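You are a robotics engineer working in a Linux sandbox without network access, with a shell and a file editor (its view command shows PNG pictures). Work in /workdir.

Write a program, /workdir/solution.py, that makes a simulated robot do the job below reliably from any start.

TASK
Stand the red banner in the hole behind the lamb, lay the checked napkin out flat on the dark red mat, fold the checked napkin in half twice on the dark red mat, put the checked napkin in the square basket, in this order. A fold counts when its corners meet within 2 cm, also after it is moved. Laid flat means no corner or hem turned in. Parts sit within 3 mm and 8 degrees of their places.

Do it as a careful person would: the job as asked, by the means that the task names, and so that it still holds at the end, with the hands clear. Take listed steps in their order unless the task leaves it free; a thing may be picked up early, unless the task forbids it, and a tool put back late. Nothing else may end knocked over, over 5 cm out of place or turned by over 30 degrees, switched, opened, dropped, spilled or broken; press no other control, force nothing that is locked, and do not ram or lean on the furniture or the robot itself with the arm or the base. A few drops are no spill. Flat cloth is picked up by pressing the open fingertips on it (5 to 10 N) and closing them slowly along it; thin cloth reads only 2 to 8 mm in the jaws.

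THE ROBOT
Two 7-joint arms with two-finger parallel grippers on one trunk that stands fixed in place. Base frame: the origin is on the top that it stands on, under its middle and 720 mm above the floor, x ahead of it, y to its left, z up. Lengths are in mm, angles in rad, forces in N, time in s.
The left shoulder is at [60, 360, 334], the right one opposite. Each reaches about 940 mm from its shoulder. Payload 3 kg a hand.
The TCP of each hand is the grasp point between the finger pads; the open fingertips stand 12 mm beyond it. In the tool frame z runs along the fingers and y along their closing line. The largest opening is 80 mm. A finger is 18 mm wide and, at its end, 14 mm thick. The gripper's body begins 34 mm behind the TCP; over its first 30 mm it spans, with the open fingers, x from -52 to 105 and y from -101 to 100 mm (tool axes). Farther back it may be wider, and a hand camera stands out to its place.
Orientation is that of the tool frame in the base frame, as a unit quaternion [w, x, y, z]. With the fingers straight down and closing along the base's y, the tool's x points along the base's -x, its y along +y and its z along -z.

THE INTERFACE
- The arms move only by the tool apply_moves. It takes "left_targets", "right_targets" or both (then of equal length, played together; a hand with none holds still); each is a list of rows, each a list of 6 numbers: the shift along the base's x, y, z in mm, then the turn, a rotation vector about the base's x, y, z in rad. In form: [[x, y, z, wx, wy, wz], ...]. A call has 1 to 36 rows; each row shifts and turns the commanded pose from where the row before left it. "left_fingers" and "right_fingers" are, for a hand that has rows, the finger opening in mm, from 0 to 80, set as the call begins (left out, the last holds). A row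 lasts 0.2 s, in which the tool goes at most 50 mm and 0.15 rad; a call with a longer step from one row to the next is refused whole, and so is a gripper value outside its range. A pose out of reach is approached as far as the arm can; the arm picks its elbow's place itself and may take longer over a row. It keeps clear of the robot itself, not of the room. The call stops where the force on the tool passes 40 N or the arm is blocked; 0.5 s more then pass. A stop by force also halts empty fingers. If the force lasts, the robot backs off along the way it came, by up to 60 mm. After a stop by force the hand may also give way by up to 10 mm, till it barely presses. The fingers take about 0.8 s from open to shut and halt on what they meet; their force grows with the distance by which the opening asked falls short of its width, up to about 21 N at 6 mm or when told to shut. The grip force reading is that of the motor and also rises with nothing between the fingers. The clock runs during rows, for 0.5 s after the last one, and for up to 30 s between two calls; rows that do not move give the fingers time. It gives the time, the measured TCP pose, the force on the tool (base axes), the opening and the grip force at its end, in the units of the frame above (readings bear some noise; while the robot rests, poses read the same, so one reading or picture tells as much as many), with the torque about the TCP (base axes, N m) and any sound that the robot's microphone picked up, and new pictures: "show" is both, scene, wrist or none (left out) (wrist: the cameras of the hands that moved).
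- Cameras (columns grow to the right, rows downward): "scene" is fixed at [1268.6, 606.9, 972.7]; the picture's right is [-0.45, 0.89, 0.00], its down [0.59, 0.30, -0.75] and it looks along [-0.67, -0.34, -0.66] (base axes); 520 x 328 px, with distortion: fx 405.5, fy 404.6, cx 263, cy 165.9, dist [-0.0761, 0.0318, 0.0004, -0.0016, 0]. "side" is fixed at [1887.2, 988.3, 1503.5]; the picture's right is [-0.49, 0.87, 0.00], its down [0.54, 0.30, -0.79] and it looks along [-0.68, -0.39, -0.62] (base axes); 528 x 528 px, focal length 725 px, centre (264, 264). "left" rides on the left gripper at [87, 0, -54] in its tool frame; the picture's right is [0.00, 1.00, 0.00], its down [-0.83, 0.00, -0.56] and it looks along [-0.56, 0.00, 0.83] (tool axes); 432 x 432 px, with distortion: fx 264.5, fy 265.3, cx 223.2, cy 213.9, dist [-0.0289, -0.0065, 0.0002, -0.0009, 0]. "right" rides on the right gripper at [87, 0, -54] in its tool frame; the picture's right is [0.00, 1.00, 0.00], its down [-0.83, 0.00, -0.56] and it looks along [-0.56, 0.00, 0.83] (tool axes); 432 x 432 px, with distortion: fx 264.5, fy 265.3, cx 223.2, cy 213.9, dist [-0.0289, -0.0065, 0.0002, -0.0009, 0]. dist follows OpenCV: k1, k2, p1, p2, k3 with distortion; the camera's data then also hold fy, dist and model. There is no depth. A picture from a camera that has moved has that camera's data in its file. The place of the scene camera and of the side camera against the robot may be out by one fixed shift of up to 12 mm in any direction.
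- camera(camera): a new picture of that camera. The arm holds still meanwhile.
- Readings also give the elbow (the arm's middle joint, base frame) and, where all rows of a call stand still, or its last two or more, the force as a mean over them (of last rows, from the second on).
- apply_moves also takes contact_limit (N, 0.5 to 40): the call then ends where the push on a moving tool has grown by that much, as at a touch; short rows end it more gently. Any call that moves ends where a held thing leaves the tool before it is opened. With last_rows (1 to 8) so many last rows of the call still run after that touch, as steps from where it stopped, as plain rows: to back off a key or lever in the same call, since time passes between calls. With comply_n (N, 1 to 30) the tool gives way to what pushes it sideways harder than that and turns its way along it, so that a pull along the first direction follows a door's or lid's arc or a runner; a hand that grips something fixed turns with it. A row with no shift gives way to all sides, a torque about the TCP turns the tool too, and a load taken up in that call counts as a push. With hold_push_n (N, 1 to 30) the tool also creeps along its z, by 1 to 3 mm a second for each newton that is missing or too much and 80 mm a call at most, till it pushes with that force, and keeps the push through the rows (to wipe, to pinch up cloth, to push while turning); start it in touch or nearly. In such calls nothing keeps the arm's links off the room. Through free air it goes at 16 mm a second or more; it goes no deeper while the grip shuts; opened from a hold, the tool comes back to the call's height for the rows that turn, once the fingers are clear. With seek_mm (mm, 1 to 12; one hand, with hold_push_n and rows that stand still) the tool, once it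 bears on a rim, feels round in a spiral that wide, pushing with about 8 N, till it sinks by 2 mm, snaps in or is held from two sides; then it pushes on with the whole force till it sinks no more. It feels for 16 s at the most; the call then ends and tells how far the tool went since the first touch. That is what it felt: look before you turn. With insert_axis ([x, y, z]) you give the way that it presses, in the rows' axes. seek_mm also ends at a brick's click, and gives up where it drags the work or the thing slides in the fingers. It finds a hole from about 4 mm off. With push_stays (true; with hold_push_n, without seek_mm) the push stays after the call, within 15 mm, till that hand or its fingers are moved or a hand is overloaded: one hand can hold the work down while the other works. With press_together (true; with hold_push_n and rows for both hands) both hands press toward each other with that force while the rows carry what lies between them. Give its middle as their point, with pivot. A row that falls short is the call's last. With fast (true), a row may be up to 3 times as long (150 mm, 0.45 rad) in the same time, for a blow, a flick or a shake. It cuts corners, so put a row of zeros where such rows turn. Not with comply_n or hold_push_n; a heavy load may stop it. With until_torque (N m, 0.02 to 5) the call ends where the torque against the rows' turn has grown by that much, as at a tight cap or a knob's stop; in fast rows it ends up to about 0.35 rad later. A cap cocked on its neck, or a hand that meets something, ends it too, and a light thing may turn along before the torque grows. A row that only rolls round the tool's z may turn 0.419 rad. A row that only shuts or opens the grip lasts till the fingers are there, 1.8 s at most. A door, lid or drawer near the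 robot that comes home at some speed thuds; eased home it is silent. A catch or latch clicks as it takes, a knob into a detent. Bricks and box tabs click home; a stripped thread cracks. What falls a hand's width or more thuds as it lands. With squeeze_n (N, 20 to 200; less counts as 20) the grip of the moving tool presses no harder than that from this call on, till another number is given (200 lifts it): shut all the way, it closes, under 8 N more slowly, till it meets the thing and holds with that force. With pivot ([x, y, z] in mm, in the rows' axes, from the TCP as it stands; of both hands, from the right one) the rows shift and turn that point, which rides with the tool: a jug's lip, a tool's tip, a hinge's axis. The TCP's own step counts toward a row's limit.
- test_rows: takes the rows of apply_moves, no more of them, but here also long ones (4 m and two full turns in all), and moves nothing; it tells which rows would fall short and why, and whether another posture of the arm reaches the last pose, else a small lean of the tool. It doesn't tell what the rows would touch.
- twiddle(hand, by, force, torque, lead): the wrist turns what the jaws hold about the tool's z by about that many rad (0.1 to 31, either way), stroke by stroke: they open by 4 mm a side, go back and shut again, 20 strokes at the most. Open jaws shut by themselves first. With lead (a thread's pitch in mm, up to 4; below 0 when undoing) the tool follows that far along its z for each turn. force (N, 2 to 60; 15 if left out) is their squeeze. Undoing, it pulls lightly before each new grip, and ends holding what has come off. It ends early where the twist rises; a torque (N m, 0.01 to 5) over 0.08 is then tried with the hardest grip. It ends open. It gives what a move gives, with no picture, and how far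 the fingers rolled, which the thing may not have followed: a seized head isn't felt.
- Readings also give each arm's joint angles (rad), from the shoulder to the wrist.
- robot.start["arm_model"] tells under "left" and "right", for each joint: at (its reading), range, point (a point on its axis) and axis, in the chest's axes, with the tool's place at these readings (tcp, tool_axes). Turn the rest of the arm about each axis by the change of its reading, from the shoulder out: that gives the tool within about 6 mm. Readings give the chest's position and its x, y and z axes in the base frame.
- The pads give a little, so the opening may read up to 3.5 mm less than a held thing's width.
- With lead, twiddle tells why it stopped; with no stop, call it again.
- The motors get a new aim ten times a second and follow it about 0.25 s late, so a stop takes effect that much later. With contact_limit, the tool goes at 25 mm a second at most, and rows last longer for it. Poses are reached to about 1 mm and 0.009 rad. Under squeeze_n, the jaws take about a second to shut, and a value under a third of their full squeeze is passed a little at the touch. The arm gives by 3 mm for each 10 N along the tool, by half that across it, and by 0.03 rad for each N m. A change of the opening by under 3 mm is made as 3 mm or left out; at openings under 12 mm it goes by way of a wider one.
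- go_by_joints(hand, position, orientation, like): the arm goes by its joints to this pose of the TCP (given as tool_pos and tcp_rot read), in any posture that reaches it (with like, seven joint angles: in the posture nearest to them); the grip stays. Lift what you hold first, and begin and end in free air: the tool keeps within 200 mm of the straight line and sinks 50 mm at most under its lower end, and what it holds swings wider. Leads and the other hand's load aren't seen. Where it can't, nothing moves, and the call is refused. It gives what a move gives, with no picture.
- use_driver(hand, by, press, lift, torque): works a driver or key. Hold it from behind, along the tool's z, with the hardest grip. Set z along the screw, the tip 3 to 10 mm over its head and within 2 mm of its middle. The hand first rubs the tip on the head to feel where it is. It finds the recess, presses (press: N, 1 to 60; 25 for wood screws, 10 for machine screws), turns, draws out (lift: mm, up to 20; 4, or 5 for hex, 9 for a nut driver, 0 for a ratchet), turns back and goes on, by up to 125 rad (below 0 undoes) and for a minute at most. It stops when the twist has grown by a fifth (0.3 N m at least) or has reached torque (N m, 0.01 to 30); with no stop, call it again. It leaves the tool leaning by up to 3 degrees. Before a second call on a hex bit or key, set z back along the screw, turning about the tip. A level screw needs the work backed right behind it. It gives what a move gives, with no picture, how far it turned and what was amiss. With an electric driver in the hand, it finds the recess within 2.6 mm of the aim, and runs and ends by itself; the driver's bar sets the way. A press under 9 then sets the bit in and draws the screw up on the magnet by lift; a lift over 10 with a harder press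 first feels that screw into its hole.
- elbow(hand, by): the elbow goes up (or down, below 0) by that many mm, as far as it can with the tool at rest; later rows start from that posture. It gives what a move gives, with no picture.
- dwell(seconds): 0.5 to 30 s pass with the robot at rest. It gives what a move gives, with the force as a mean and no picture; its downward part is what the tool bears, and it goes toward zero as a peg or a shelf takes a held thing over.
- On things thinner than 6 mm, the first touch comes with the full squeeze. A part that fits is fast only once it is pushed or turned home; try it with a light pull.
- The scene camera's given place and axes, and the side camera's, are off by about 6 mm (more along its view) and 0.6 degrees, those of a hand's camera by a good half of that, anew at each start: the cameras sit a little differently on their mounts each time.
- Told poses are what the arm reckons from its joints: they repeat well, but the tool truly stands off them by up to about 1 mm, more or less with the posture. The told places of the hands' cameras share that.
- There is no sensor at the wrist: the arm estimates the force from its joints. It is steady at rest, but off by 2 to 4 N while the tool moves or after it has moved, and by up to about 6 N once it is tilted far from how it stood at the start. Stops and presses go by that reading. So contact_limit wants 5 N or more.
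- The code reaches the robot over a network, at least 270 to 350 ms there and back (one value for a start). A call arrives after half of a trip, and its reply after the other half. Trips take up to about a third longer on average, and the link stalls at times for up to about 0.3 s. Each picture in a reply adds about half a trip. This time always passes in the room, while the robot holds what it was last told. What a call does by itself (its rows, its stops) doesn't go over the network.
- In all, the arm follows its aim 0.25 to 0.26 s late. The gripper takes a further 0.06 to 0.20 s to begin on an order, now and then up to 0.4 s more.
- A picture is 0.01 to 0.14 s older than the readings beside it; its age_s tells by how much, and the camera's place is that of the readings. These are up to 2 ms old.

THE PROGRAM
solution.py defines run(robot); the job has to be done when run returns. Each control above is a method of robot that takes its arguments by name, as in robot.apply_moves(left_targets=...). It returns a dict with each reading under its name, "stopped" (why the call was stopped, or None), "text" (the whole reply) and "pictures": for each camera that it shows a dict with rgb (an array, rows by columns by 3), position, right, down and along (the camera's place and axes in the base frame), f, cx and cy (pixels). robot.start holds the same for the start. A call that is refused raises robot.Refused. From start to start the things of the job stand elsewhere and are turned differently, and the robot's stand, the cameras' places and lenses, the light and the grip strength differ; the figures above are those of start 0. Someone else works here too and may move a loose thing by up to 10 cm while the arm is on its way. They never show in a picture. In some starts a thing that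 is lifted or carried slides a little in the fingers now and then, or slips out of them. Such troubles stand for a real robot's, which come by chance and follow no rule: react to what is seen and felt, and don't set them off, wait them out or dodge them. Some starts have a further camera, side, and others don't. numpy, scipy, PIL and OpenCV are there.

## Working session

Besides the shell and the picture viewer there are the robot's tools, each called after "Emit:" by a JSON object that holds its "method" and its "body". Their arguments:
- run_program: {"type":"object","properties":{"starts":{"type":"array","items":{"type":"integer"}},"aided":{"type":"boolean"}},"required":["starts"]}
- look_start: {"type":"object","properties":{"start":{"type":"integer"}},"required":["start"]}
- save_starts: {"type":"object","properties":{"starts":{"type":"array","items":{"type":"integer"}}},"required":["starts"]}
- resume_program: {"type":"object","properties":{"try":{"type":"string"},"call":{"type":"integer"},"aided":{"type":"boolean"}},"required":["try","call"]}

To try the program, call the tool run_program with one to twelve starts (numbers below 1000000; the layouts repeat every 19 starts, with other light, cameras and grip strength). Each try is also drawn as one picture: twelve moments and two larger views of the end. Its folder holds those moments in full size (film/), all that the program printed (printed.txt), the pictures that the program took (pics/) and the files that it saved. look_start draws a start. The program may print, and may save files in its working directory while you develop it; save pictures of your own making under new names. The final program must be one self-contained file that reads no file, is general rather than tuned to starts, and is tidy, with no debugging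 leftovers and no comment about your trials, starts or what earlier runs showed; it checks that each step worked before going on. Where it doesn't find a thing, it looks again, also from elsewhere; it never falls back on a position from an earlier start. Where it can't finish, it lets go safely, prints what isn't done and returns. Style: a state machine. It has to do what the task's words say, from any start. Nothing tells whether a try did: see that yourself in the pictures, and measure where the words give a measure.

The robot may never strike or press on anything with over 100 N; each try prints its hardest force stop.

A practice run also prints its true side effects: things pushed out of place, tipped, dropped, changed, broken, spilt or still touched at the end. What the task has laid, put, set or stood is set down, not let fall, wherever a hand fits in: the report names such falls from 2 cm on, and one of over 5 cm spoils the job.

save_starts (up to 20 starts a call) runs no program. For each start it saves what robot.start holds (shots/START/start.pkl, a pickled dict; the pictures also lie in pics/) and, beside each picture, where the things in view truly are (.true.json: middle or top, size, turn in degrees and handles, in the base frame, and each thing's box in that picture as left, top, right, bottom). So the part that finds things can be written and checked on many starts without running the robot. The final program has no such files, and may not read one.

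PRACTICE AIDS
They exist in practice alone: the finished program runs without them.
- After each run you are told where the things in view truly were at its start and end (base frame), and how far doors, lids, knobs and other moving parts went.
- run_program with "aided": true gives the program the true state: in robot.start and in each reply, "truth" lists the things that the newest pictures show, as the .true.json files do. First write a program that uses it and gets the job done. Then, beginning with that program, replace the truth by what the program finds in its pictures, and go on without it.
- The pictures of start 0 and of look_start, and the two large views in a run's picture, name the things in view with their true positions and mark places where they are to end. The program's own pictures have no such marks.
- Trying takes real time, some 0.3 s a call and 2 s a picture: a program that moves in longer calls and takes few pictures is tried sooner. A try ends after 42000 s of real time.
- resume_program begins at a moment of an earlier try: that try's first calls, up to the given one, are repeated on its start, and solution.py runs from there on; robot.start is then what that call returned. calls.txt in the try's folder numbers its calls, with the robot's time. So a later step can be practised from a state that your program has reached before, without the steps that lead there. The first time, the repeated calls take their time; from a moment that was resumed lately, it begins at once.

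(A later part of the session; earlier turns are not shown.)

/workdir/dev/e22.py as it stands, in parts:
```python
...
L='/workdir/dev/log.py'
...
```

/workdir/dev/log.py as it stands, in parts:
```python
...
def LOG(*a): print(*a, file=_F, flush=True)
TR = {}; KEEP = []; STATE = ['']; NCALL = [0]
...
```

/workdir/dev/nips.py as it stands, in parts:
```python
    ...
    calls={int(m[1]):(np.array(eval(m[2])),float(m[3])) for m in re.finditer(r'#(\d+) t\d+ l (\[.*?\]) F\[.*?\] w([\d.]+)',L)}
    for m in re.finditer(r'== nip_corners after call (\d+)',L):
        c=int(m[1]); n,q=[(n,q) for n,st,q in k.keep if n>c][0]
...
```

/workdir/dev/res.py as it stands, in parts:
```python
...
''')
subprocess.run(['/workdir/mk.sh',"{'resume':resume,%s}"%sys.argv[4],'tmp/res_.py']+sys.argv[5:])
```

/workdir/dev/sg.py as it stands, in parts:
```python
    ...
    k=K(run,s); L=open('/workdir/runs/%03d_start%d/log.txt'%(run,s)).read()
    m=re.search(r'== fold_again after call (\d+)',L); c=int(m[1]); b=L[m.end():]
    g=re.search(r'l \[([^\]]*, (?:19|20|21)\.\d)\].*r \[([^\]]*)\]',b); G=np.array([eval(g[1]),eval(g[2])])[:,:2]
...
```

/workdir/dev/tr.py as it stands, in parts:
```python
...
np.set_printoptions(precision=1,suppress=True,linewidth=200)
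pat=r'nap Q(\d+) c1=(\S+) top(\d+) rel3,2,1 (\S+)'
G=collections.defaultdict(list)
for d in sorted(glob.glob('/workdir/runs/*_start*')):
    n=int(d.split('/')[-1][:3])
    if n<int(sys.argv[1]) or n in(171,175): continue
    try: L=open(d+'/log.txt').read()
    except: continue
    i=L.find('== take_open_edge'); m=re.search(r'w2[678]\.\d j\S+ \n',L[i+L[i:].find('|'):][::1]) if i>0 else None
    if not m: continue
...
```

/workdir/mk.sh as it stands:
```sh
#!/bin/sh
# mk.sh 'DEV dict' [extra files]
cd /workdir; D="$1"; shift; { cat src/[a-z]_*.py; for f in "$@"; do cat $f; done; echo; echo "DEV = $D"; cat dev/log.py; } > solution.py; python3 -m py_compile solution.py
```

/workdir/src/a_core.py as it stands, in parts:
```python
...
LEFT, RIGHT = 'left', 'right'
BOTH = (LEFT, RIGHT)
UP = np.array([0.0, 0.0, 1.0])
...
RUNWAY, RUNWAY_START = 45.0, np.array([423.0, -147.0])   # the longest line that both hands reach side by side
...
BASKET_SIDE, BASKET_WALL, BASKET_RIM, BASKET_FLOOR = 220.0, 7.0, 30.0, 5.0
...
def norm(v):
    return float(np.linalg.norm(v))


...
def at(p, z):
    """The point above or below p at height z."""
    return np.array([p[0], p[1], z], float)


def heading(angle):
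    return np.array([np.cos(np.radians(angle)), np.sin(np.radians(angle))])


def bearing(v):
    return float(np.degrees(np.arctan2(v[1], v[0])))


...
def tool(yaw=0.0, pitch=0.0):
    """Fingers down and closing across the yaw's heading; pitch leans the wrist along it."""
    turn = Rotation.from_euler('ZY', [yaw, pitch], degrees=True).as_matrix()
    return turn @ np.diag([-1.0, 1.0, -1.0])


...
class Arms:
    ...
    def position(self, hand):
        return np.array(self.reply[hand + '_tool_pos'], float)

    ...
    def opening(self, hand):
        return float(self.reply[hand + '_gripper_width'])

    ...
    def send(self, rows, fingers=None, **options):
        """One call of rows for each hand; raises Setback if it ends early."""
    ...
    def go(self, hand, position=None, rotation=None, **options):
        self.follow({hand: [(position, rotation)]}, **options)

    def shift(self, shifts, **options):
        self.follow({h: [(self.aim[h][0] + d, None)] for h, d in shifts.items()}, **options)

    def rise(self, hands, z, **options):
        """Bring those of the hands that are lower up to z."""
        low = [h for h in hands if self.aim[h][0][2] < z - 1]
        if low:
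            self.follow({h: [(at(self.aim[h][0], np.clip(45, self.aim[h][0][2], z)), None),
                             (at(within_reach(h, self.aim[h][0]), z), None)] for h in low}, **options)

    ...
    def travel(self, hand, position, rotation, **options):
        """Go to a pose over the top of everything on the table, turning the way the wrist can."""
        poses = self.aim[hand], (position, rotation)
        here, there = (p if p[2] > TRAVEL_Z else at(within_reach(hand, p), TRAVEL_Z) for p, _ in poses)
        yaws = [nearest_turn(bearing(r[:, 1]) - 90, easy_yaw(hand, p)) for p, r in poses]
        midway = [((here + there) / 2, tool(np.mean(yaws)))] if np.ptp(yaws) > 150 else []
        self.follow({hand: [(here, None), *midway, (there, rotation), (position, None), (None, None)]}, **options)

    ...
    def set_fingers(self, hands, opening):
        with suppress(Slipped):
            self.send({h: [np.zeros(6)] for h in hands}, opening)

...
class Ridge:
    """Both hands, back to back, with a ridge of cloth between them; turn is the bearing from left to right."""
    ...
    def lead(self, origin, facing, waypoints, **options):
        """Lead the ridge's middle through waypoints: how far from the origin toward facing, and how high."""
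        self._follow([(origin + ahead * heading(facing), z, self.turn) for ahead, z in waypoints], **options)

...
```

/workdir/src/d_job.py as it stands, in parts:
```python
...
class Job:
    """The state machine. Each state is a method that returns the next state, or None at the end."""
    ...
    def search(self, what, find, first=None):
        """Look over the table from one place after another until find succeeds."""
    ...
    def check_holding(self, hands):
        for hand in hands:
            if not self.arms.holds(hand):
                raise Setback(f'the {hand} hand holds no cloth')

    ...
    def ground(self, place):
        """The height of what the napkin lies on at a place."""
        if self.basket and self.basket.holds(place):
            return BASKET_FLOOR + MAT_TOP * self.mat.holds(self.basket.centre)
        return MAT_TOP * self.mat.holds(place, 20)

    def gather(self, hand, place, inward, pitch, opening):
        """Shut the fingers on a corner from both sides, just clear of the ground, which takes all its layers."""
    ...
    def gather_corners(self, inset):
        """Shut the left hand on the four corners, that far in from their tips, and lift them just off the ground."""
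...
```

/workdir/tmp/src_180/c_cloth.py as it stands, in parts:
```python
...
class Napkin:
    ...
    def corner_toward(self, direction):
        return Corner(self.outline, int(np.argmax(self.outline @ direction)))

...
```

```bash
cd /workdir; cat > dev/st.py <<'EOF'
# st.py FIRST LAST: median corner offsets at each stage
import glob,re,sys,numpy as np,collections
np.set_printoptions(precision=1,suppress=True,linewidth=200)
pat=r'nap Q(\d+) c1=(\S+) top(\d+) rel3,2,1 (\S+)'
G=collections.defaultdict(list)
for d in sorted(glob.glob('/workdir/runs/*_start*')):
    n=int(d.split('/')[-1][:3])
    if not int(sys.argv[1])<=n<=int(sys.argv[2]) or n in(171,175): continue
    try: L=open(d+'/log.txt').read()
    except: continue
    f=lambda x:np.r_[int(x[0]),np.array(eval(x[3].replace(')(','),('))).ravel()]
    for k,key in (('fold','== fold_again'),('nip','== nip_corners'),('basket','== take_open_edge')):
        i=L.find(key)
        if i<0: continue
        j=L.find('== check_corners' if k!='fold' else '== inspect_napkin',i)
        a=re.findall(pat,L[j:]) if j>0 else []
        if a: G[k].append(f(a[0]))
for k,v in G.items():
    v=np.array(v); print(k,len(v),'Q>20:',(v[:,0]>=20).sum(),'\n med',np.median(v,0),'\n sd ',(np.percentile(v,84,0)-np.percentile(v,16,0))/2)
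EOF
python3 dev/st.py 160 179; for s in 386 387 388 389; do echo $s; grep -n -E "short|stopped" runs/181_start$s/log.txt | cut -c1-330; done; sed -n '/== take_open/,/== check_c/p' runs/181_start389/log.txt | cut -c1-200; ls runs/181_start389/pics | grep scene.png
```

```text
fold 95 Q>20: 76 
 med [ 24.  -7. -11.   0. -13. -18.   1.  -8. -20.   3.] 
 sd  [4.  2.5 4.5 0.  3.5 4.  1.  3.5 4.  5. ]
nip 77 Q>20: 2 
 med [12. -3. -5. -4. -4. -6. -2. -4. -6.  4.] 
 sd  [3.  2.  3.  4.  2.5 3.5 5.5 2.5 3.5 6.5]
basket 52 Q>20: 10 
 med [14.5 -2.  -8.  -4.  -6.  -6.  -2.  -9.  -4.5  0.5] 
 sd  [4.8 3.8 3.5 3.  4.3 4.4 4.4 5.9 5.5 6.9]
386
27:  #15 t44 l [313.2, 434.5, 117.3] F[0, -1, 1] w8.1 j-0.4 stopped in row 28 (left hand): the force on the tool changed by as much as was asked; the commanded pose now lies on the row's line, as far along as the tool got
79:  #54 t183 l [327.8, -31.2, 18.9] F[0, -2, 1] w2.1 j-0.1 | r [599.0, -28.8, 18.4] F[0, 0, 0] w2.4 j0.0 stopped in row 6 (left hand): the force on the tool passed its limit at 52 N (the readings are from after the stop); the commanded pose is now the measured one
149:  #107 t362 l [419.2, -48.8, 17.1] F[0, 0, 0] w49.5 j0.3 stopped in row 9 (left hand): the force on the tool passed its limit at 40 N (the readings are from after the stop); the commanded pose is now the measured one
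172:  #121 t403 r [723.8, -0.0, 135.1] F[2, 0, 0] w23.7 j0.1  right hand out of reach, approached as far as the arm can: row 3 (row 3: the arm is stretched; short by 27.0 mm and 0.0 rad)
179:  #125 t411 l [598.9, 127.3, 200.6] F[1, 1, -2] w79.8 j1.1 | r [722.8, -0.2, 178.9] F[0, -1, 0] w80.1 j0.2  right hand out of reach, approached as far as the arm can: row 4 (row 4: the arm is stretched; short by 22.0 mm and 0.0 rad)
387
27:  #15 t45 l [316.1, 193.0, 122.0] F[-1, -2, 1] w7.8 j0.4 stopped in row 27 (left hand): the force on the tool changed by as much as was asked; the commanded pose now lies on the row's line, as far along as the tool got
187:  #131 t417 r [731.8, -21.2, 144.7] F[0, 1, -1] w23.9 j0.1  right hand out of reach, approached as far as the arm can: row 3 (row 3: the arm is stretched; short by 11.0 mm and 0.0 rad)
196:  #135 t424 r [729.6, -21.8, 177.6] F[0, 1, -1] w23.9 j0.1  right hand out of reach, approached as far as the arm can: row 2 (row 2: the arm is stretched; short by 17.0 mm and 0.0 rad)
388
27:  #15 t45 l [334.3, 193.7, 118.3] F[-2, 0, 2] w8.1 j0.5 stopped in row 28 (left hand): the force on the tool changed by as much as was asked; the commanded pose now lies on the row's line, as far along as the tool got
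389
27:  #15 t48 l [323.0, 437.0, 117.5] F[0, -1, 0] w8.1 j0.2 stopped in row 30 (left hand): the force on the tool changed by as much as was asked; the commanded pose now lies on the row's line, as far along as the tool got
57:  #36 t122 l [516.7, 250.3, 18.2] F[0, 0, 1] w47.0 j0.2 | r [562.7, -16.8, 18.3] F[-1, -1, 1] w47.0 j0.0 stopped in row 12 (left hand): the force on the tool passed its limit at 70 N (the readings are from after the stop); the commanded pose is now the measured one
== take_open_edge after call 112
  #113 t379 l [427.0, -98.5, 68.2] F[0, 0, 0] w79.8 j0.2 
  #114 t382 l [431.4, -49.4, 48.4] F[-1, 0, 1] w49.0 j0.3 
  #115 t384 l [432.6, -47.6, 16.9] F[0, -1, 2] w49.0 j0.2 
  #116 t387 l [432.4, -47.7, 17.0] F[0, -1, 1] w2.5 j0.2 
      nap Q22 c1=432,-53,4 top34 rel3,2,1 (-9,-8,-6)(-9,-6,0)(-16,-13,-10)
  #117 t389 l [432.6, -47.9, 21.1] F[-1, 0, 0] w2.5 j0.2 
      nap Q21 c1=432,-53,9 top34 rel3,2,1 (-8,-7,-6)(-8,-6,-1)(-15,-12,-9)
  #118 t392 l [431.9, -47.8, 23.5] F[1, 1, -1] w2.2 j0.2 
      nap Q21 c1=436,-57,15 top45 rel3,2,1 (-4,-13,0)(-4,-10,5)(-8,-21,1)
  #119 t399 r [540.2, -175.3, 89.8] F[-1, 0, 1] w27.7 j0.0 
      nap Q22 c1=437,-57,14 top45 rel3,2,1 (-4,-13,0)(-4,-10,5)(-7,-21,0)
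  #120 t401 r [514.9, -145.0, 49.0] F[0, -2, -1] w55.7 j0.1 
  #121 t404 r [515.7, -143.9, 18.5] F[0, 0, 1] w55.7 j0.1 
  #122 t411 r [515.6, -143.8, 18.7] F[0, 0, 2] w3.1 j0.1 
      nap Q22 c1=437,-57,14 top45 rel3,2,1 (-4,-13,0)(-4,-10,4)(-7,-21,0)
  #123 t412 r [515.6, -143.8, 22.0] F[-1, 0, 1] w3.1 j0.1 
  #124 t416 l [432.7, -48.6, 58.7] F[0, 1, -2] w2.2 j0.4 | r [514.1, -142.8, 59.7] F[1, -2, -1] w3.1 j0.1 
      nap Q21 c1=435,-58,49 top79 rel3,2,1 (-7,-11,-1)(-6,-9,4)(-11,-18,-1)
  #125 t424 l [616.0, 105.9, 27.2] F[0, 1, 0] w2.2 j0.6 | r [696.8, 12.0, 28.8] F[0, -2, 1] w3.1 j0.1 
      nap Q22 c1=619,96,18 top48 rel3,2,1 (-7,-11,0)(-6,-9,5)(-11,-20,0)
  #126 t426 l [617.2, 107.2, 26.0] F[0, 1, -1] w2.2 j0.6 | r [698.5, 12.8, 26.6] F[-1, -3, 1] w3.1 j0.1 
      nap Q21 c1=620,98,16 top47 rel3,2,1 (-6,-12,0)(-5,-9,4)(-11,-19,-1)
  #127 t428 r [698.6, 12.7, 26.6] F[0, -3, 1] w24.1 j0.1 
  #128 t430 r [698.7, 12.6, 99.2] F[0, -3, 0] w24.1 j0.1 
  #129 t433 r [750.1, -48.1, 150.2] F[1, -1, -1] w24.1 j-0.5 
      nap Q22 c1=620,97,16 top46 rel3,2,1 (-6,-12,0)(-6,-10,4)(-11,-20,-1)
  #130 t435 l [618.2, 108.1, 24.5] F[0, 0, 0] w2.5 j0.4 
      nap Q22 c1=621,104,10 top41 rel3,2,1 (-8,-8,-6)(-8,-7,0)(-12,-15,-11)
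  #131 t437 l [618.1, 108.0, 24.3] F[0, 0, 0] w28.3 j0.4 
      nap Q24 c1=622,105,10 top41 rel3,2,1 (-10,-10,-2)(-13,-8,2)(-18,-16,-6)
  #132 t439 l [617.6, 107.8, 53.4] F[0, 0, -1] w28.3 j0.4 
== check_corners after call 132
000_scene.png
149_scene.png
150_scene.png
151_scene.png
152_scene.png
153_scene.png
154_scene.png
155_scene.png
156_scene.png
157_scene.png
158_scene.png
159_scene.png
160_scene.png
161_scene.png
162_scene.png
163_scene.png
164_scene.png
165_scene.png
166_scene.png
167_scene.png
168_scene.png
```

```bash
cd /workdir; for i in 38 41 43 44 46 47 48 56 57 58; do echo "#### $i"; grep -o "PAR('[a-zA-Z0-9_]*'" dev/x$i.py | sort -u | tr '\n' ' '; echo; done; grep -h "^DEV = " runs/*/solution.py | uniq | grep -E "'(V|R)'" | sed "s/'stop':{[^}]*},//; s/'resume':resume,//" | cut -c1-260
```

```text
#### 38

#### 41

#### 43

#### 44

#### 46

#### 47

#### 48

#### 56
PAR('turn' 
#### 57

#### 58

DEV = {'n':30,'V':[{},dict(pitch=-12),dict(p=(540,275),d=3.8)]}
DEV = {'n':3,'B':dict(p=(540,285),d=3.8,c=16),'V':[{},dict(c=25),dict(d=2.3),dict(s=0.3),dict(pitch=-20),dict(pitch=20),dict(p=(625,200)),dict(p=(440,285)),dict(dyaw=90)]}
DEV = {'V':[{},{'bite':20}]}
DEV = {'V':[{},{'bite':18}]}
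DEV = {'V':[{}],'side':1,'pics':['tow_to_basket']}
DEV = {'V':[{'p0':25,'bite':20}],'side':1,'pics':['tow_to_basket']}
DEV = {'first':142,'R':[{'or':62},{'or':62,'cr':13},{'or':54},{'or':46,'ir':16,'on':4}]}
DEV = {'first':154,'il':4,'R':[{'ir':15,'on':4},{'ir':15,'on':0,'h':25},{'ir':22,'on':4,'h':25},{'ir':22,'on':0}]}
DEV = {'first':166,'R':[{'ir':16,'on':2},{'ir':22,'on':2},{'ir':19,'on':-2}],'stop':{'shake_out_napkin':1,'open_napkin':1,'tow_to_basket':2}}
DEV = {'first':178,'R':[{'ir':22,'on':4,'seq':'BCE'},{'ir':22,'on':6,'seq':'CEB'},{'ir':28,'on':5,'seq':'EBC'}],'stop':{'shake_out_napkin':1,'open_napkin':1,'tow_to_basket':2}}
DEV = {'first':190,'R':[{'bite':8},{'bite':14},{'bite':8,'mt':0}]}
DEV = {'first':196,'R':[{'low':0},{'low':1}],'stop':{'shake_out_napkin':1,'open_napkin':1,'spread_napkin':3}}
DEV = {'V':[{'rd':2.5,'rr':1},{'rd':2.5,'rr':1,'ro':40,'rb':33},{},{'rd':2.5,'rr':1,'rs':0.7}]}
DEV = {'pics':['x'],'V':[{'rd':2,'rr':2,'ro':40,'rb':24,'d':18}]*2}
DEV = {'V':[{},{},{'b':18,'o':50}]}
DEV = {'pics':['draw_into_basket'],'R':[{'rot':1},{'rot':1,'on':-1},{'rot':0}],'first':216}
DEV = {'pics':['x'],'V':[{},{}]}
DEV = {'V':[{'dr':24},{'dr':21,'br':2},{'dr':24,'zr':24,'lift':86}]}
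DEV = {'V':[{'dr':24,'zr':24,'lift':86},{'dr':28},{'dr':21,'br':2}]}
DEV = {'first':222%19,'R':[{'on':-2},{'on':6}],'pics':['draw_into_basket']}
DEV = {'first':242%19,'R':[{'on':9},{'on':12},{'on':9,'len':134}],'pics':['draw_into_basket']}
DEV = {'first':251,'R':[{'fz':140,'fx':700,'fy':60},{'fz':100,'fx':670,'fy':60}]}
DEV = {'first':287%19,'R':[{'b_take':5,'b_bask':5},{'b_take':10,'b_bask':5},{'b_take':5,'b_bask':10}]}
DEV = {'seq':[3,3,16,3,9],'first':330%19,'R':[{'push':0},{'push':10}]}
DEV = {'first':350%19,'R':[{'cures':[22,-6,16],'first_':22},{'cures':[-6,16,22],'first_':16},{'cures':[16,22,-6],'first_':-6}]}
```

```bash
cd /workdir; cp -r src tmp/src_181_tow; cp tmp/src_180/*.py src/; cp tmp/final_180.py solution.py; grep -l "'take_open_edge'\]" runs/*/solution.py | tr '\n' ' '; cat dev/tk.py; cat dev/x63.py
```

```text
runs/175_start306/solution.py runs/181_start386/solution.py runs/181_start387/solution.py runs/181_start388/solution.py runs/181_start389/solution.py # tk.py FIRST: grips of take_open_edge against the outcome
import glob,re,sys,numpy as np
rows=[]
for d in sorted(glob.glob('/workdir/runs/*_start*')):
    n=int(d.split('/')[-1][:3])
    if n<int(sys.argv[1]): continue
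    try: L=open(d+'/log.txt').read()
    except: continue
    i=L.rfind('== take_open_edge')
    if i<0: continue
    pat=r'nap Q(\d+) c1=(\S+) top(\d+) rel3,2,1 (\S+)'
    m=re.search(r'#\d+ t\d+ l (\[[^\]]*, 1\d\.\d\]) F\S+ \S+ \S+ w(\d\.\d)',L[i:])
    if not m: continue
    b=re.findall(pat,L[:i+m.start()]); j=re.search(r'w2[78]\.\d j\S+ \n(?!.*\|)',L[L.rfind('|'):]); a=re.findall(pat,L[i+L[i:].find('== check_c' if '== check_c' in L[i:] else '== inspect'):]) if n!=171 else re.findall(pat,L[i+m.end():])
    if not b or not a: continue
    b=b[-1]; a=a[0]; M=np.array([[1,1,0],[-1,1,0],[0,0,2**.5]])/2**.5
    R=np.array([(0,0,0)]+list(eval(b[3].replace(')(','),('))))@M; C=R-R[3]+eval(b[1]); p=np.array(eval(m[1]))
    w=re.search(r' 20\d\.\d\] F\S+ \S+ \S+ w(\S+) \S+ \| r .*? w(\S+)',L[i:])
    rows.append((int(a[0]),'%s Qmat%s ahead0321 %s z %s w%s>%s/%s -> Q%s top%s %s'%(d.split('/')[-1].replace('_start',':'),b[0],(p[0]-C[:,0]).round().astype(int),C[:,2].round().astype(int),m[2],w and w[1],w and w[2],a[0],a[2],a[3])))
for r in sorted(rows): print(r[1])

def mark(job, tag):
    close, course = job.look_at_corners()
    TRACE.append(tag + _short()[4:] + 'g%d' % close.corner_gap(course)); LOG('MARK', tag, _nap(), 'g%.1f' % close.corner_gap(course), 'call', NCALL[0], 'course %.1f' % course)
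    tip = close.nose(course, 5)[0]
    job.look_from(at(tip - 60 * heading(course), 150), course + 180, -10)
_gc = Job.gather_corners
def gather_corners(self, inset): return _gc(self, PAR('take', 10) if inset == 7 else inset)
Job.gather_corners = gather_corners
_lead = Ridge.lead
def lead(self, origin, facing, waypoints, step):
    if STATE[0] == 'take_open_edge' and len(waypoints) == 8 and PAR('push', 0):
        waypoints = list(waypoints) + [(waypoints[-1][0] + PAR('push', 0), waypoints[-1][1])]; step = step + [2]
    return _lead(self, origin, facing, waypoints, step=step)
Ridge.lead = lead
_lay = Job.lay_in_basket
def lay_in_basket(self):
    _lay(self); self.rest_right_arm(); self.locate_napkin(); STATE[0] = 'bask'; mark(self, 'L')
    for inset in PAR('seq', []):
        self.gather_corners(inset); self.release_corners(); mark(self, 'N%d' % inset)
    raise Stop
Job.lay_in_basket = lay_in_basket
```

```bash
cd /workdir; cat > dev/x66.py <<'EOF'

def peek(job, tag):
    job.arms.send({LEFT: [np.zeros(6)]}, show='scene'); C = np.array(TR['checked napkin']['own_corners'])
    M = np.array([at(heading(45), 0), at(heading(135), 0), UP])
    LOG('PEEK', tag, round(job.arms.opening(LEFT), 1), ((C[[0, 3, 2, 1]] - job.arms.position(LEFT)) @ M.T).round(1).ravel().tolist())
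def take_open_edge(self):
    arms, facing = self.arms, self.napkin.box.facing(RUNWAY)
    right = self.napkin.corner_toward(heading(facing - 135)).point + 14 * heading(facing + 45)
    peek(self, 'mat')
    left = self.gather_corners(9.5); peek(self, 'grip')
    arms.go(LEFT, at(left, self.ground(left) + 20), tool(facing - 75, -23)); peek(self, 'turned')
    self.check_holding([LEFT])
    arms.travel(RIGHT, at(right + 40 * heading(facing - 90), 90), tool(facing + 45, -12))
    self.gather(RIGHT, right, facing + 45, -12, 56)
    arms.shift({RIGHT: 4 * UP})
    ridge = Ridge(arms, norm(right - left) - 5, bearing(right - left), -20, splay=25)
    ridge.lead((left + right) / 2, facing, [(0, 26), (0, 34)], step=5); peek(self, 'both')
    self.check_holding(BOTH)
    ridge.lead((left + right) / 2, facing, [(20, 90), (80, 160), (140, 205)], step=12); peek(self, 'hang')
    self.check_holding(BOTH)
    return ridge
def lay_in_basket(self):
    arms, basket = self.arms, self.basket
    ridge = self.take_open_edge()
    facing = basket.facing(ridge.turn + 90)
    ridge.turn = facing - 90
    floor = self.ground(basket.centre)
    descent = (75, 205), (80, 175), (80, 175), (70, 155), (20, 125), (-32, 85), (-57, 45), (-62, floor + 18)
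    ridge.lead(basket.centre, facing, descent, step=[12, 12, 12, 8, 8, 8, 8, 3]); peek(self, 'down')
    arms.set_fingers([RIGHT], 24)
    arms.rise([RIGHT], 100)
    arms.shift({RIGHT: at(80 * heading(ridge.turn), 50)})
    arms.go(LEFT, at(arms.aim[LEFT][0], floor + 16), tool(facing - 45, 5)); peek(self, 'back')
    arms.set_fingers([LEFT], 28); peek(self, 'open')
    arms.rise([LEFT], 55, step=15); peek(self, 'free')
    self.napkin = (basket.centre, BASKET_SIDE)
    return self.check_corners
Job.take_open_edge, Job.lay_in_basket = take_open_edge, lay_in_basket
EOF
cat > dev/pk.py <<'EOF'
# pk.py FIRST LAST [tags]: corner places at each PEEK
import glob,re,sys,numpy as np,collections
from itertools import combinations
np.set_printoptions(precision=0,suppress=True,linewidth=200,formatter={'float':lambda x:'%3d'%round(x)})
G=collections.defaultdict(list)
for d in sorted(glob.glob('/workdir/runs/*_start*')):
    n=int(d.split('/')[-1][:3])
    if not int(sys.argv[1])<=n<=int(sys.argv[2]): continue
    L=open(d+'/log.txt').read(); P=re.search('PARS (.*)',L)
    for tag,w,v in re.findall(r'PEEK (\S+) (\S+) (.*)',L):
        v=np.array(eval(v)).reshape(4,3); G[(P[1] if P else '',tag)].append((d.split('_start')[-1],float(w),v,max(np.linalg.norm(a-b) for a,b in combinations(v,2))))
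for k,v in G.items():
    V=np.array([x[2] for x in v]); R=V[:,1:]-V[:,:1]
    print('%s %-7s'%k,'Q',np.array([x[3] for x in v]),'%.1f'%np.mean([x[3] for x in v]),'c0',V[:,0].mean(0),'rel',*R.mean(0),'sd',R.std(0)[2])
    if k[1] in sys.argv[3:]:
        for x in v: print('     ',x[0],x[1],*x[2])
EOF
./mk.sh "{'stop':{'shake_out_napkin':1,'open_napkin':1,'spread_napkin':3,'lay_in_basket':2,'return_basket':1}}" dev/x66.py
```

```text
(no output)
```

Emit:
{"method": "run_program", "body": {"starts": [390,391,392,393,394,395,396,397,398,399], "aided": true}}

```text
start 390: the program ran to its end; ended at 401 s after 135 calls; force stops 0; side effects: napkin basket was pushed out of place; picture: runs/182_start390/film.png
truly, at the start (base frame, mm): plaster lamb middle [241.0, 214.0, 40.0], turned 162.0 degrees; easter banner middle [447.0, 212.0, 73.0], turned -98.0 degrees; checked napkin middle [599.0, 322.0, 11.0], its own corners [[504.0, 440.0, 1.0], [507.0, 224.0, 1.0], [690.0, 192.0, 1.0], [683.0, 427.0, 1.0]], 48% lying open; dark red mat top [405.0, -152.0, 4.0], turned -91.0 degrees; square basket top [361.0, 413.0, 5.0], turned -90.0 degrees; square basket middle [361.0, 413.0, 15.0], turned -90.0 degrees; banner block middle [451.0, 239.0, 12.0], turned -98.0 degrees; white egg middle [546.0, 742.0, 71.0], turned 0.0 degrees; dark red mat middle [405.0, -152.0, 2.0], turned -91.0 degrees; white egg middle [494.0, 794.0, 71.0], turned 0.0 degrees; dye bowl middle [290.0, 750.0, 80.0], turned 0.0 degrees; boiled egg tray middle [520.0, 820.0, 50.0], turned 90.0 degrees
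truly, at the end (base frame, mm): plaster lamb middle [241.0, 214.0, 40.0], turned 162.0 degrees; easter banner middle [304.0, 182.0, 71.0], turned -42.0 degrees; checked napkin middle [594.0, 37.0, 20.0], its own corners [[506.0, 34.0, 14.0], [495.0, 30.0, 27.0], [501.0, 27.0, 12.0], [506.0, 28.0, 10.0]], 24% lying open; dark red mat top [405.0, -152.0, 4.0], turned -91.0 degrees; square basket top [602.0, 35.0, 9.0], turned -131.0 degrees; small t-shirt middle [369.0, -584.0, 52.0], its own corners (two of the hem, then the upper outer ends) [[479.0, -559.0, 55.0], [476.0, -634.0, 49.0], [397.0, -651.0, 51.0], [400.0, -521.0, 52.0]], the middle of its top edge [480.0, -582.0, 51.0], 29% lying open; folded t-shirt middle [376.0, -582.0, 31.0], turned -89.0 degrees; folded t-shirt middle [387.0, -589.0, 10.0], turned -91.0 degrees; square basket middle [602.0, 35.0, 19.0], turned -131.0 degrees
seek plan [0.48] fetc [0.74] spre [0.99] fold [0.52/11,12] fold Ur [0.26/23(-5,-5,0)(-16,-17,3)(-6,-15,14)] nip_ [0.25/18 g7] brin lay_ [0.24/20 g7] [0.24/20] t=401 real 658

start 391: the program ran to its end; ended at 407 s after 137 calls; force stops 0; side effects: napkin basket was pushed out of place; picture: runs/182_start391/film.png
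truly, at the start (base frame, mm): plaster lamb middle [214.0, 226.0, 40.0], turned 154.0 degrees; easter banner middle [355.0, 222.0, 73.0], turned -94.0 degrees; checked napkin middle [599.0, 322.0, 11.0], its own corners [[504.0, 440.0, 1.0], [507.0, 224.0, 1.0], [690.0, 192.0, 1.0], [683.0, 427.0, 1.0]], 48% lying open; dark red mat top [414.0, -150.0, 4.0], turned -90.0 degrees; square basket top [361.0, 413.0, 5.0], turned -90.0 degrees; square basket middle [361.0, 413.0, 15.0], turned -90.0 degrees; white egg middle [546.0, 742.0, 71.0], turned 0.0 degrees; dark red mat middle [414.0, -150.0, 2.0], turned -90.0 degrees; white egg middle [494.0, 794.0, 71.0], turned 0.0 degrees; dye bowl middle [290.0, 750.0, 80.0], turned 0.0 degrees; banner block middle [357.0, 249.0, 12.0], turned -94.0 degrees; boiled egg tray middle [520.0, 820.0, 50.0], turned 90.0 degrees
truly, at the end (base frame, mm): plaster lamb middle [213.0, 226.0, 40.0], turned 154.0 degrees; easter banner middle [273.0, 187.0, 71.0], turned -45.0 degrees; checked napkin middle [602.0, 33.0, 18.0], its own corners [[512.0, 19.0, 10.0], [504.0, 20.0, 10.0], [511.0, 25.0, 16.0], [509.0, 26.0, 15.0]], 26% lying open; dark red mat top [414.0, -150.0, 4.0], turned -90.0 degrees; square basket top [607.0, 23.0, 9.0], turned -135.0 degrees; small t-shirt middle [369.0, -584.0, 52.0], its own corners (two of the hem, then the upper outer ends) [[479.0, -559.0, 55.0], [476.0, -634.0, 49.0], [397.0, -651.0, 51.0], [400.0, -521.0, 52.0]], the middle of its top edge [480.0, -582.0, 51.0], 29% lying open; folded t-shirt middle [376.0, -582.0, 31.0], turned -89.0 degrees; folded t-shirt middle [387.0, -589.0, 10.0], turned -91.0 degrees; square basket middle [607.0, 23.0, 19.0], turned -135.0 degrees
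seek plan Ul [0.48] fetc [0.72] spre [0.99] fold [0.53/4,12] fold [0.28/21(-6,-4,0)(-13,-16,0)(-8,-13,2)] nip_ [0.28/8 g8] brin lay_ Ur [0.26/10 g6] [0.26/10] t=406 real 643

start 392: the program ran to its end; ended at 405 s after 137 calls; force stops 0; side effects: napkin basket was pushed out of place; picture: runs/182_start392/film.png
truly, at the start (base frame, mm): plaster lamb middle [257.0, 237.0, 40.0], turned 166.0 degrees; easter banner middle [459.0, 201.0, 73.0], turned -88.0 degrees; checked napkin middle [599.0, 322.0, 11.0], its own corners [[504.0, 440.0, 1.0], [507.0, 224.0, 1.0], [690.0, 192.0, 1.0], [683.0, 427.0, 1.0]], 48% lying open; dark red mat top [417.0, -155.0, 4.0], turned -90.0 degrees; square basket top [361.0, 413.0, 5.0], turned -90.0 degrees; banner block middle [457.0, 228.0, 12.0], turned -87.0 degrees; dark red mat middle [417.0, -155.0, 2.0], turned -90.0 degrees; square basket middle [361.0, 413.0, 15.0], turned -90.0 degrees; white egg middle [546.0, 742.0, 71.0], turned 0.0 degrees; dye bowl middle [290.0, 750.0, 80.0], turned 0.0 degrees; white egg middle [494.0, 794.0, 71.0], turned 0.0 degrees; boiled egg tray middle [520.0, 820.0, 50.0], turned 90.0 degrees
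truly, at the end (base frame, mm): plaster lamb middle [257.0, 237.0, 40.0], turned 166.0 degrees; easter banner middle [325.0, 213.0, 71.0], turned -31.0 degrees; checked napkin middle [591.0, 23.0, 21.0], its own corners [[509.0, 31.0, 10.0], [506.0, 22.0, 10.0], [512.0, 25.0, 10.0], [506.0, 28.0, 10.0]], 23% lying open; dark red mat top [417.0, -155.0, 4.0], turned -90.0 degrees; square basket top [602.0, 29.0, 9.0], turned -133.0 degrees; small t-shirt middle [369.0, -584.0, 52.0], its own corners (two of the hem, then the upper outer ends) [[479.0, -559.0, 55.0], [476.0, -634.0, 49.0], [397.0, -651.0, 51.0], [400.0, -521.0, 52.0]], the middle of its top edge [480.0, -582.0, 51.0], 29% lying open; folded t-shirt middle [376.0, -582.0, 31.0], turned -89.0 degrees; folded t-shirt middle [387.0, -589.0, 10.0], turned -91.0 degrees; square basket middle [602.0, 29.0, 19.0], turned -133.0 degrees; banner block middle [457.0, 228.0, 12.0], turned -87.0 degrees
seek plan [0.48] fetc [0.75] spre [1.00] fold [0.52/7,10] fold Ur [0.28/30(-10,-7,0)(-21,-22,0)(-15,-19,2)] nip_ [0.28/16 g10] brin lay_ [0.23/9 g11] [0.23/9] t=404 real 645

start 393: the program ran to its end; ended at 391 s after 115 calls; force stops 0; side effects: none; picture: runs/182_start393/film.png
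truly, at the start (base frame, mm): plaster lamb middle [285.0, 226.0, 40.0], turned -171.0 degrees; easter banner middle [445.0, 206.0, 73.0], turned -69.0 degrees; checked napkin middle [599.0, 322.0, 11.0], its own corners [[504.0, 440.0, 1.0], [507.0, 224.0, 1.0], [690.0, 192.0, 1.0], [683.0, 427.0, 1.0]], 48% lying open; dark red mat top [447.0, -157.0, 4.0], turned -90.0 degrees; square basket top [361.0, 413.0, 5.0], turned -90.0 degrees; dark red mat middle [447.0, -157.0, 2.0], turned -90.0 degrees; banner block middle [435.0, 232.0, 12.0], turned -69.0 degrees; square basket middle [361.0, 413.0, 15.0], turned -90.0 degrees; white egg middle [546.0, 742.0, 71.0], turned 0.0 degrees; white egg middle [494.0, 794.0, 71.0], turned 0.0 degrees; dye bowl middle [290.0, 750.0, 80.0], turned 0.0 degrees; boiled egg tray middle [520.0, 820.0, 50.0], turned 90.0 degrees
truly, at the end (base frame, mm): plaster lamb middle [285.0, 226.0, 40.0], turned -171.0 degrees; easter banner middle [354.0, 223.0, 71.0], turned -22.0 degrees; checked napkin middle [475.0, -168.0, 11.0], its own corners [[466.0, -282.0, 5.0], [372.0, -146.0, 5.0], [358.0, -136.0, 5.0], [401.0, -232.0, 5.0]], 37% lying open; dark red mat top [447.0, -157.0, 4.0], turned -90.0 degrees; square basket top [361.0, 413.0, 5.0], turned -90.0 degrees; dark red mat middle [447.0, -157.0, 2.0], turned -90.0 degrees; small t-shirt middle [369.0, -584.0, 52.0], its own corners (two of the hem, then the upper outer ends) [[479.0, -559.0, 55.0], [476.0, -634.0, 49.0], [397.0, -651.0, 51.0], [400.0, -521.0, 52.0]], the middle of its top edge [480.0, -582.0, 51.0], 29% lying open; folded t-shirt middle [376.0, -582.0, 31.0], turned -89.0 degrees; folded t-shirt middle [387.0, -589.0, 10.0], turned -91.0 degrees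; banner block middle [435.0, 232.0, 12.0], turned -68.0 degrees
seek plan [0.48] fetc [0.75] spre [0.93] smoo [0.99] stro [1.00] spre Ul [0.98] stro [0.99] fold [0.52/8,13] fold [0.37(-11,81,0)(27,180,0)(30,163,0)] t=391 real 568

start 394: the program ran to its end; ended at 417 s after 135 calls; force stops 0; side effects: napkin basket was pushed out of place; picture: runs/182_start394/film.png
truly, at the start (base frame, mm): plaster lamb middle [251.0, 217.0, 40.0], turned -159.0 degrees; easter banner middle [406.0, 202.0, 73.0], turned -100.0 degrees; checked napkin middle [599.0, 322.0, 11.0], its own corners [[504.0, 440.0, 1.0], [507.0, 224.0, 1.0], [690.0, 192.0, 1.0], [683.0, 427.0, 1.0]], 48% lying open; dark red mat top [420.0, -154.0, 4.0], turned -91.0 degrees; square basket top [361.0, 413.0, 5.0], turned -90.0 degrees; square basket middle [361.0, 413.0, 15.0], turned -90.0 degrees; banner block middle [411.0, 229.0, 12.0], turned -100.0 degrees; dark red mat middle [420.0, -154.0, 2.0], turned -91.0 degrees; white egg middle [546.0, 742.0, 71.0], turned 0.0 degrees; dye bowl middle [290.0, 750.0, 80.0], turned 0.0 degrees
truly, at the end (base frame, mm): plaster lamb middle [251.0, 217.0, 40.0], turned -159.0 degrees; easter banner middle [315.0, 217.0, 71.0], turned -37.0 degrees; checked napkin middle [594.0, 18.0, 21.0], its own corners [[508.0, 33.0, 15.0], [505.0, 18.0, 10.0], [512.0, 25.0, 11.0], [513.0, 26.0, 11.0]], 22% lying open; dark red mat top [420.0, -154.0, 4.0], turned -91.0 degrees; square basket top [608.0, 23.0, 9.0], turned -136.0 degrees; small t-shirt middle [369.0, -584.0, 52.0], its own corners (two of the hem, then the upper outer ends) [[479.0, -559.0, 55.0], [476.0, -634.0, 49.0], [397.0, -651.0, 51.0], [400.0,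 -521.0, 52.0]], the middle of its top edge [480.0, -582.0, 51.0], 29% lying open; folded t-shirt middle [376.0, -582.0, 31.0], turned -89.0 degrees; folded t-shirt middle [387.0, -589.0, 10.0], turned -91.0 degrees; square basket middle [608.0, 23.0, 19.0], turned -136.0 degrees
seek plan [0.48] fetc [0.74] spre [1.00] fold [0.53/6,8] fold Ur [0.28/32(-8,-18,0)(-19,-26,0)(-13,-25,3)] nip_ [0.26/12 g9] brin lay_ [0.22/16 g7] [0.22/16] t=416 real 686

start 395: the program ran to its end; ended at 399 s after 136 calls; force stops 0; side effects: napkin basket was pushed out of place; picture: runs/182_start395/film.png
truly, at the start (base frame, mm): plaster lamb middle [286.0, 211.0, 40.0], turned -159.0 degrees; easter banner middle [460.0, 209.0, 73.0], turned -105.0 degrees; checked napkin middle [599.0, 322.0, 11.0], its own corners [[504.0, 440.0, 1.0], [507.0, 224.0, 1.0], [690.0, 192.0, 1.0], [683.0, 427.0, 1.0]], 48% lying open; dark red mat top [432.0, -155.0, 4.0], turned -90.0 degrees; square basket top [361.0, 413.0, 5.0], turned -90.0 degrees; square basket middle [361.0, 413.0, 15.0], turned -90.0 degrees; white egg middle [546.0, 742.0, 71.0], turned 0.0 degrees; dark red mat middle [432.0, -155.0, 2.0], turned -90.0 degrees; dye bowl middle [290.0, 750.0, 80.0], turned 0.0 degrees; white egg middle [494.0, 794.0, 71.0], turned 0.0 degrees; banner block middle [467.0, 235.0, 12.0], turned -105.0 degrees; boiled egg tray middle [520.0, 820.0, 50.0], turned 90.0 degrees; white egg middle [546.0, 846.0, 71.0], turned 0.0 degrees
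truly, at the end (base frame, mm): plaster lamb middle [285.0, 211.0, 40.0], turned -159.0 degrees; easter banner middle [352.0, 217.0, 71.0], turned -22.0 degrees; checked napkin middle [604.0, 15.0, 19.0], its own corners [[511.0, 30.0, 17.0], [510.0, 21.0, 15.0], [515.0, 23.0, 11.0], [519.0, 23.0, 10.0]], 24% lying open; dark red mat top [432.0, -155.0, 4.0], turned -90.0 degrees; square basket top [613.0, 22.0, 9.0], turned -137.0 degrees; small t-shirt middle [369.0, -584.0, 52.0], its own corners (two of the hem, then the upper outer ends) [[479.0, -559.0, 55.0], [476.0, -634.0, 49.0], [397.0, -651.0, 51.0], [400.0, -521.0, 52.0]], the middle of its top edge [480.0, -582.0, 51.0], 29% lying open; folded t-shirt middle [376.0, -582.0, 31.0], turned -89.0 degrees; folded t-shirt middle [387.0, -589.0, 10.0], turned -91.0 degrees; square basket middle [613.0, 22.0, 19.0], turned -137.0 degrees; banner block middle [467.0, 235.0, 12.0], turned -105.0 degrees; dark red mat middle [432.0, -155.0, 2.0], turned -90.0 degrees
seek plan [0.48] fetc [0.74] spre [1.00] fold [0.53/6,9] fold Ur [0.27/27(-8,-16,0)(-18,-21,2)(-11,-21,3)] nip_ [0.26/9 g9] brin lay_ [0.24/13 g9] [0.24/13] t=398 real 659

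start 396: the program ran to its end; ended at 421 s after 138 calls; force stops 0; side effects: napkin basket was pushed out of place; picture: runs/182_start396/film.png
truly, at the start (base frame, mm): plaster lamb middle [229.0, 228.0, 40.0], turned -163.0 degrees; easter banner middle [341.0, 224.0, 73.0], turned -95.0 degrees; checked napkin middle [599.0, 322.0, 11.0], its own corners [[504.0, 440.0, 1.0], [507.0, 224.0, 1.0], [690.0, 192.0, 1.0], [683.0, 427.0, 1.0]], 48% lying open; dark red mat top [404.0, -149.0, 4.0], turned -91.0 degrees; square basket top [361.0, 413.0, 5.0], turned -90.0 degrees; square basket middle [361.0, 413.0, 15.0], turned -90.0 degrees; white egg middle [546.0, 742.0, 71.0], turned 0.0 degrees; dye bowl middle [290.0, 750.0, 80.0], turned 0.0 degrees; white egg middle [494.0, 794.0, 71.0], turned 0.0 degrees; dark red mat middle [404.0, -149.0, 2.0], turned -91.0 degrees; banner block middle [343.0, 251.0, 12.0], turned -95.0 degrees; boiled egg tray middle [520.0, 820.0, 50.0], turned 90.0 degrees; white egg middle [546.0, 846.0, 71.0], turned 0.0 degrees
truly, at the end (base frame, mm): plaster lamb middle [228.0, 228.0, 40.0], turned -163.0 degrees; easter banner middle [293.0, 226.0, 71.0], turned -35.0 degrees; checked napkin middle [601.0, 14.0, 21.0], its own corners [[511.0, 18.0, 12.0], [507.0, 5.0, 14.0], [512.0, 12.0, 10.0], [517.0, 11.0, 10.0]], 23% lying open; dark red mat top [404.0, -149.0, 4.0], turned -91.0 degrees; square basket top [611.0, 21.0, 9.0], turned -136.0 degrees; small t-shirt middle [369.0, -584.0, 52.0], its own corners (two of the hem, then the upper outer ends) [[479.0, -559.0, 55.0], [476.0, -634.0, 49.0], [397.0, -651.0, 51.0], [400.0, -521.0, 52.0]], the middle of its top edge [480.0,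 -582.0, 51.0], 29% lying open; folded t-shirt middle [376.0, -582.0, 31.0], turned -89.0 degrees; folded t-shirt middle [387.0, -589.0, 10.0], turned -91.0 degrees; square basket middle [611.0, 21.0, 19.0], turned -136.0 degrees
seek plan Ul [0.48] fetc [0.75] spre [1.00] fold [0.52/7,11] fold Ur [0.27/27(-8,-14,0)(-19,-19,0)(-13,-23,2)] nip_ [0.26/11 g8] brin lay_ [0.23/14 g9] [0.23/14] t=421 real 664

start 397: the program ran to its end; ended at 418 s after 136 calls; force stops 0; side effects: napkin basket was pushed out of place; picture: runs/182_start397/film.png
truly, at the start (base frame, mm): plaster lamb middle [267.0, 217.0, 40.0], turned -179.0 degrees; easter banner middle [392.0, 206.0, 73.0], turned -73.0 degrees; checked napkin middle [599.0, 322.0, 11.0], its own corners [[504.0, 440.0, 1.0], [507.0, 224.0, 1.0], [690.0, 192.0, 1.0], [683.0, 427.0, 1.0]], 48% lying open; dark red mat top [424.0, -152.0, 4.0], turned -92.0 degrees; square basket top [361.0, 413.0, 5.0], turned -90.0 degrees; dark red mat middle [424.0, -152.0, 2.0], turned -92.0 degrees; square basket middle [361.0, 413.0, 15.0], turned -90.0 degrees; banner block middle [383.0, 232.0, 12.0], turned -73.0 degrees; dye bowl middle [290.0, 750.0, 80.0], turned 0.0 degrees; white egg middle [546.0, 742.0, 71.0], turned 0.0 degrees
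truly, at the end (base frame, mm): plaster lamb middle [266.0, 216.0, 40.0], turned -180.0 degrees; easter banner middle [335.0, 204.0, 71.0], turned -28.0 degrees; checked napkin middle [601.0, 12.0, 20.0], its own corners [[516.0, 33.0, 14.0], [511.0, 22.0, 15.0], [516.0, 25.0, 13.0], [515.0, 31.0, 12.0]], 24% lying open; dark red mat top [424.0, -152.0, 4.0], turned -92.0 degrees; square basket top [609.0, 22.0, 9.0], turned -137.0 degrees; small t-shirt middle [369.0, -584.0, 52.0], its own corners (two of the hem, then the upper outer ends) [[479.0, -559.0, 55.0], [476.0, -634.0, 49.0], [397.0, -651.0, 51.0], [400.0, -521.0, 52.0]], the middle of its top edge [480.0, -582.0, 51.0], 29% lying open; folded t-shirt middle [376.0, -582.0, 31.0], turned -89.0 degrees; folded t-shirt middle [387.0, -589.0, 10.0], turned -91.0 degrees; square basket middle [609.0, 22.0, 19.0], turned -137.0 degrees
seek plan [0.48] fetc [0.74] spre [1.00] fold [0.53/6,11] fold [0.27/20(-7,-4,0)(-13,-15,2)(-6,-13,3)] nip_ [0.26/11 g5] brin lay_ Ur [0.24/12 g4] [0.24/12] t=418 real 671

start 398: the program ran to its end; ended at 414 s after 136 calls; force stops 0; side effects: napkin basket was pushed out of place; picture: runs/182_start398/film.png
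truly, at the start (base frame, mm): plaster lamb middle [271.0, 226.0, 40.0], turned 153.0 degrees; easter banner middle [408.0, 218.0, 73.0], turned -81.0 degrees; checked napkin middle [599.0, 322.0, 11.0], its own corners [[504.0, 440.0, 1.0], [507.0, 224.0, 1.0], [690.0, 192.0, 1.0], [683.0, 427.0, 1.0]], 48% lying open; dark red mat top [406.0, -148.0, 4.0], turned -91.0 degrees; square basket top [361.0, 413.0, 5.0], turned -90.0 degrees; square basket middle [361.0, 413.0, 15.0], turned -90.0 degrees; banner block middle [404.0, 245.0, 12.0], turned -81.0 degrees; dark red mat middle [406.0, -148.0, 2.0], turned -91.0 degrees; white egg middle [546.0, 742.0, 71.0], turned 0.0 degrees; white egg middle [494.0, 794.0, 71.0], turned 0.0 degrees
truly, at the end (base frame, mm): plaster lamb middle [271.0, 226.0, 40.0], turned 153.0 degrees; easter banner middle [333.0, 191.0, 71.0], turned -34.0 degrees; checked napkin middle [592.0, 28.0, 21.0], its own corners [[507.0, 35.0, 13.0], [504.0, 23.0, 12.0], [507.0, 26.0, 10.0], [508.0, 27.0, 10.0]], 22% lying open; dark red mat top [406.0, -148.0, 4.0], turned -91.0 degrees; square basket top [604.0, 26.0, 9.0], turned -135.0 degrees; small t-shirt middle [369.0, -584.0, 52.0], its own corners (two of the hem, then the upper outer ends) [[479.0, -559.0, 55.0], [476.0, -634.0, 49.0], [397.0, -651.0, 51.0], [400.0, -521.0, 52.0]], the middle of its top edge [480.0, -582.0, 51.0], 29% lying open; folded t-shirt middle [376.0, -582.0, 31.0], turned -89.0 degrees; folded t-shirt middle [387.0, -589.0, 10.0], turned -91.0 degrees; square basket middle [604.0, 26.0, 19.0], turned -135.0 degrees
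seek plan [0.48] fetc [0.75] spre [1.00] fold [0.51/6,9] fold [0.28/28(-13,-13,0)(-21,-18,0)(-14,-23,2)] nip_ [0.26/9 g5] brin lay_ Ur [0.22/12 g8] [0.22/12] t=414 real 641

start 399: the program ran to its end; ended at 412 s after 135 calls; force stops 0; side effects: napkin basket was pushed out of place; picture: runs/182_start399/film.png
truly, at the start (base frame, mm): plaster lamb middle [226.0, 230.0, 40.0], turned 152.0 degrees; easter banner middle [435.0, 214.0, 73.0], turned -84.0 degrees; checked napkin middle [599.0, 322.0, 11.0], its own corners [[504.0, 440.0, 1.0], [507.0, 224.0, 1.0], [690.0, 192.0, 1.0], [683.0, 427.0, 1.0]], 48% lying open; dark red mat top [447.0, -151.0, 4.0], turned -90.0 degrees; square basket top [361.0, 413.0, 5.0], turned -90.0 degrees; square basket middle [361.0, 413.0, 15.0], turned -90.0 degrees; banner block middle [432.0, 241.0, 12.0], turned -84.0 degrees; white egg middle [546.0, 742.0, 71.0], turned 0.0 degrees; dye bowl middle [290.0, 750.0, 80.0], turned 0.0 degrees; dark red mat middle [447.0, -151.0, 2.0], turned -90.0 degrees; white egg middle [494.0, 794.0, 71.0], turned 0.0 degrees
truly, at the end (base frame, mm): plaster lamb middle [226.0, 231.0, 40.0], turned 152.0 degrees; easter banner middle [287.0, 193.0, 71.0], turned -37.0 degrees; checked napkin middle [587.0, 8.0, 21.0], its own corners [[503.0, 30.0, 15.0], [502.0, 18.0, 11.0], [505.0, 23.0, 10.0], [511.0, 28.0, 10.0]], 21% lying open; dark red mat top [447.0, -151.0, 4.0], turned -90.0 degrees; square basket top [606.0, 23.0, 9.0], turned -135.0 degrees; small t-shirt middle [369.0, -584.0, 52.0], its own corners (two of the hem, then the upper outer ends) [[479.0, -559.0, 55.0], [476.0, -634.0, 49.0], [397.0, -651.0, 51.0], [400.0, -521.0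, 52.0]], the middle of its top edge [480.0, -582.0, 51.0], 29% lying open; folded t-shirt middle [376.0, -582.0, 31.0], turned -89.0 degrees; folded t-shirt middle [387.0, -589.0, 10.0], turned -91.0 degrees; square basket middle [606.0, 23.0, 19.0], turned -135.0 degrees; dark red mat middle [447.0, -151.0, 2.0], turned -90.0 degrees
seek plan [0.48] fetc [0.74] spre [1.00] fold [0.52/7,10] fold [0.27/24(-8,-9,0)(-13,-18,0)(-8,-23,3)] nip_ [0.26/9 g10] brin lay_ Ur [0.21/13 g6] [0.21/13] t=411 real 683
```

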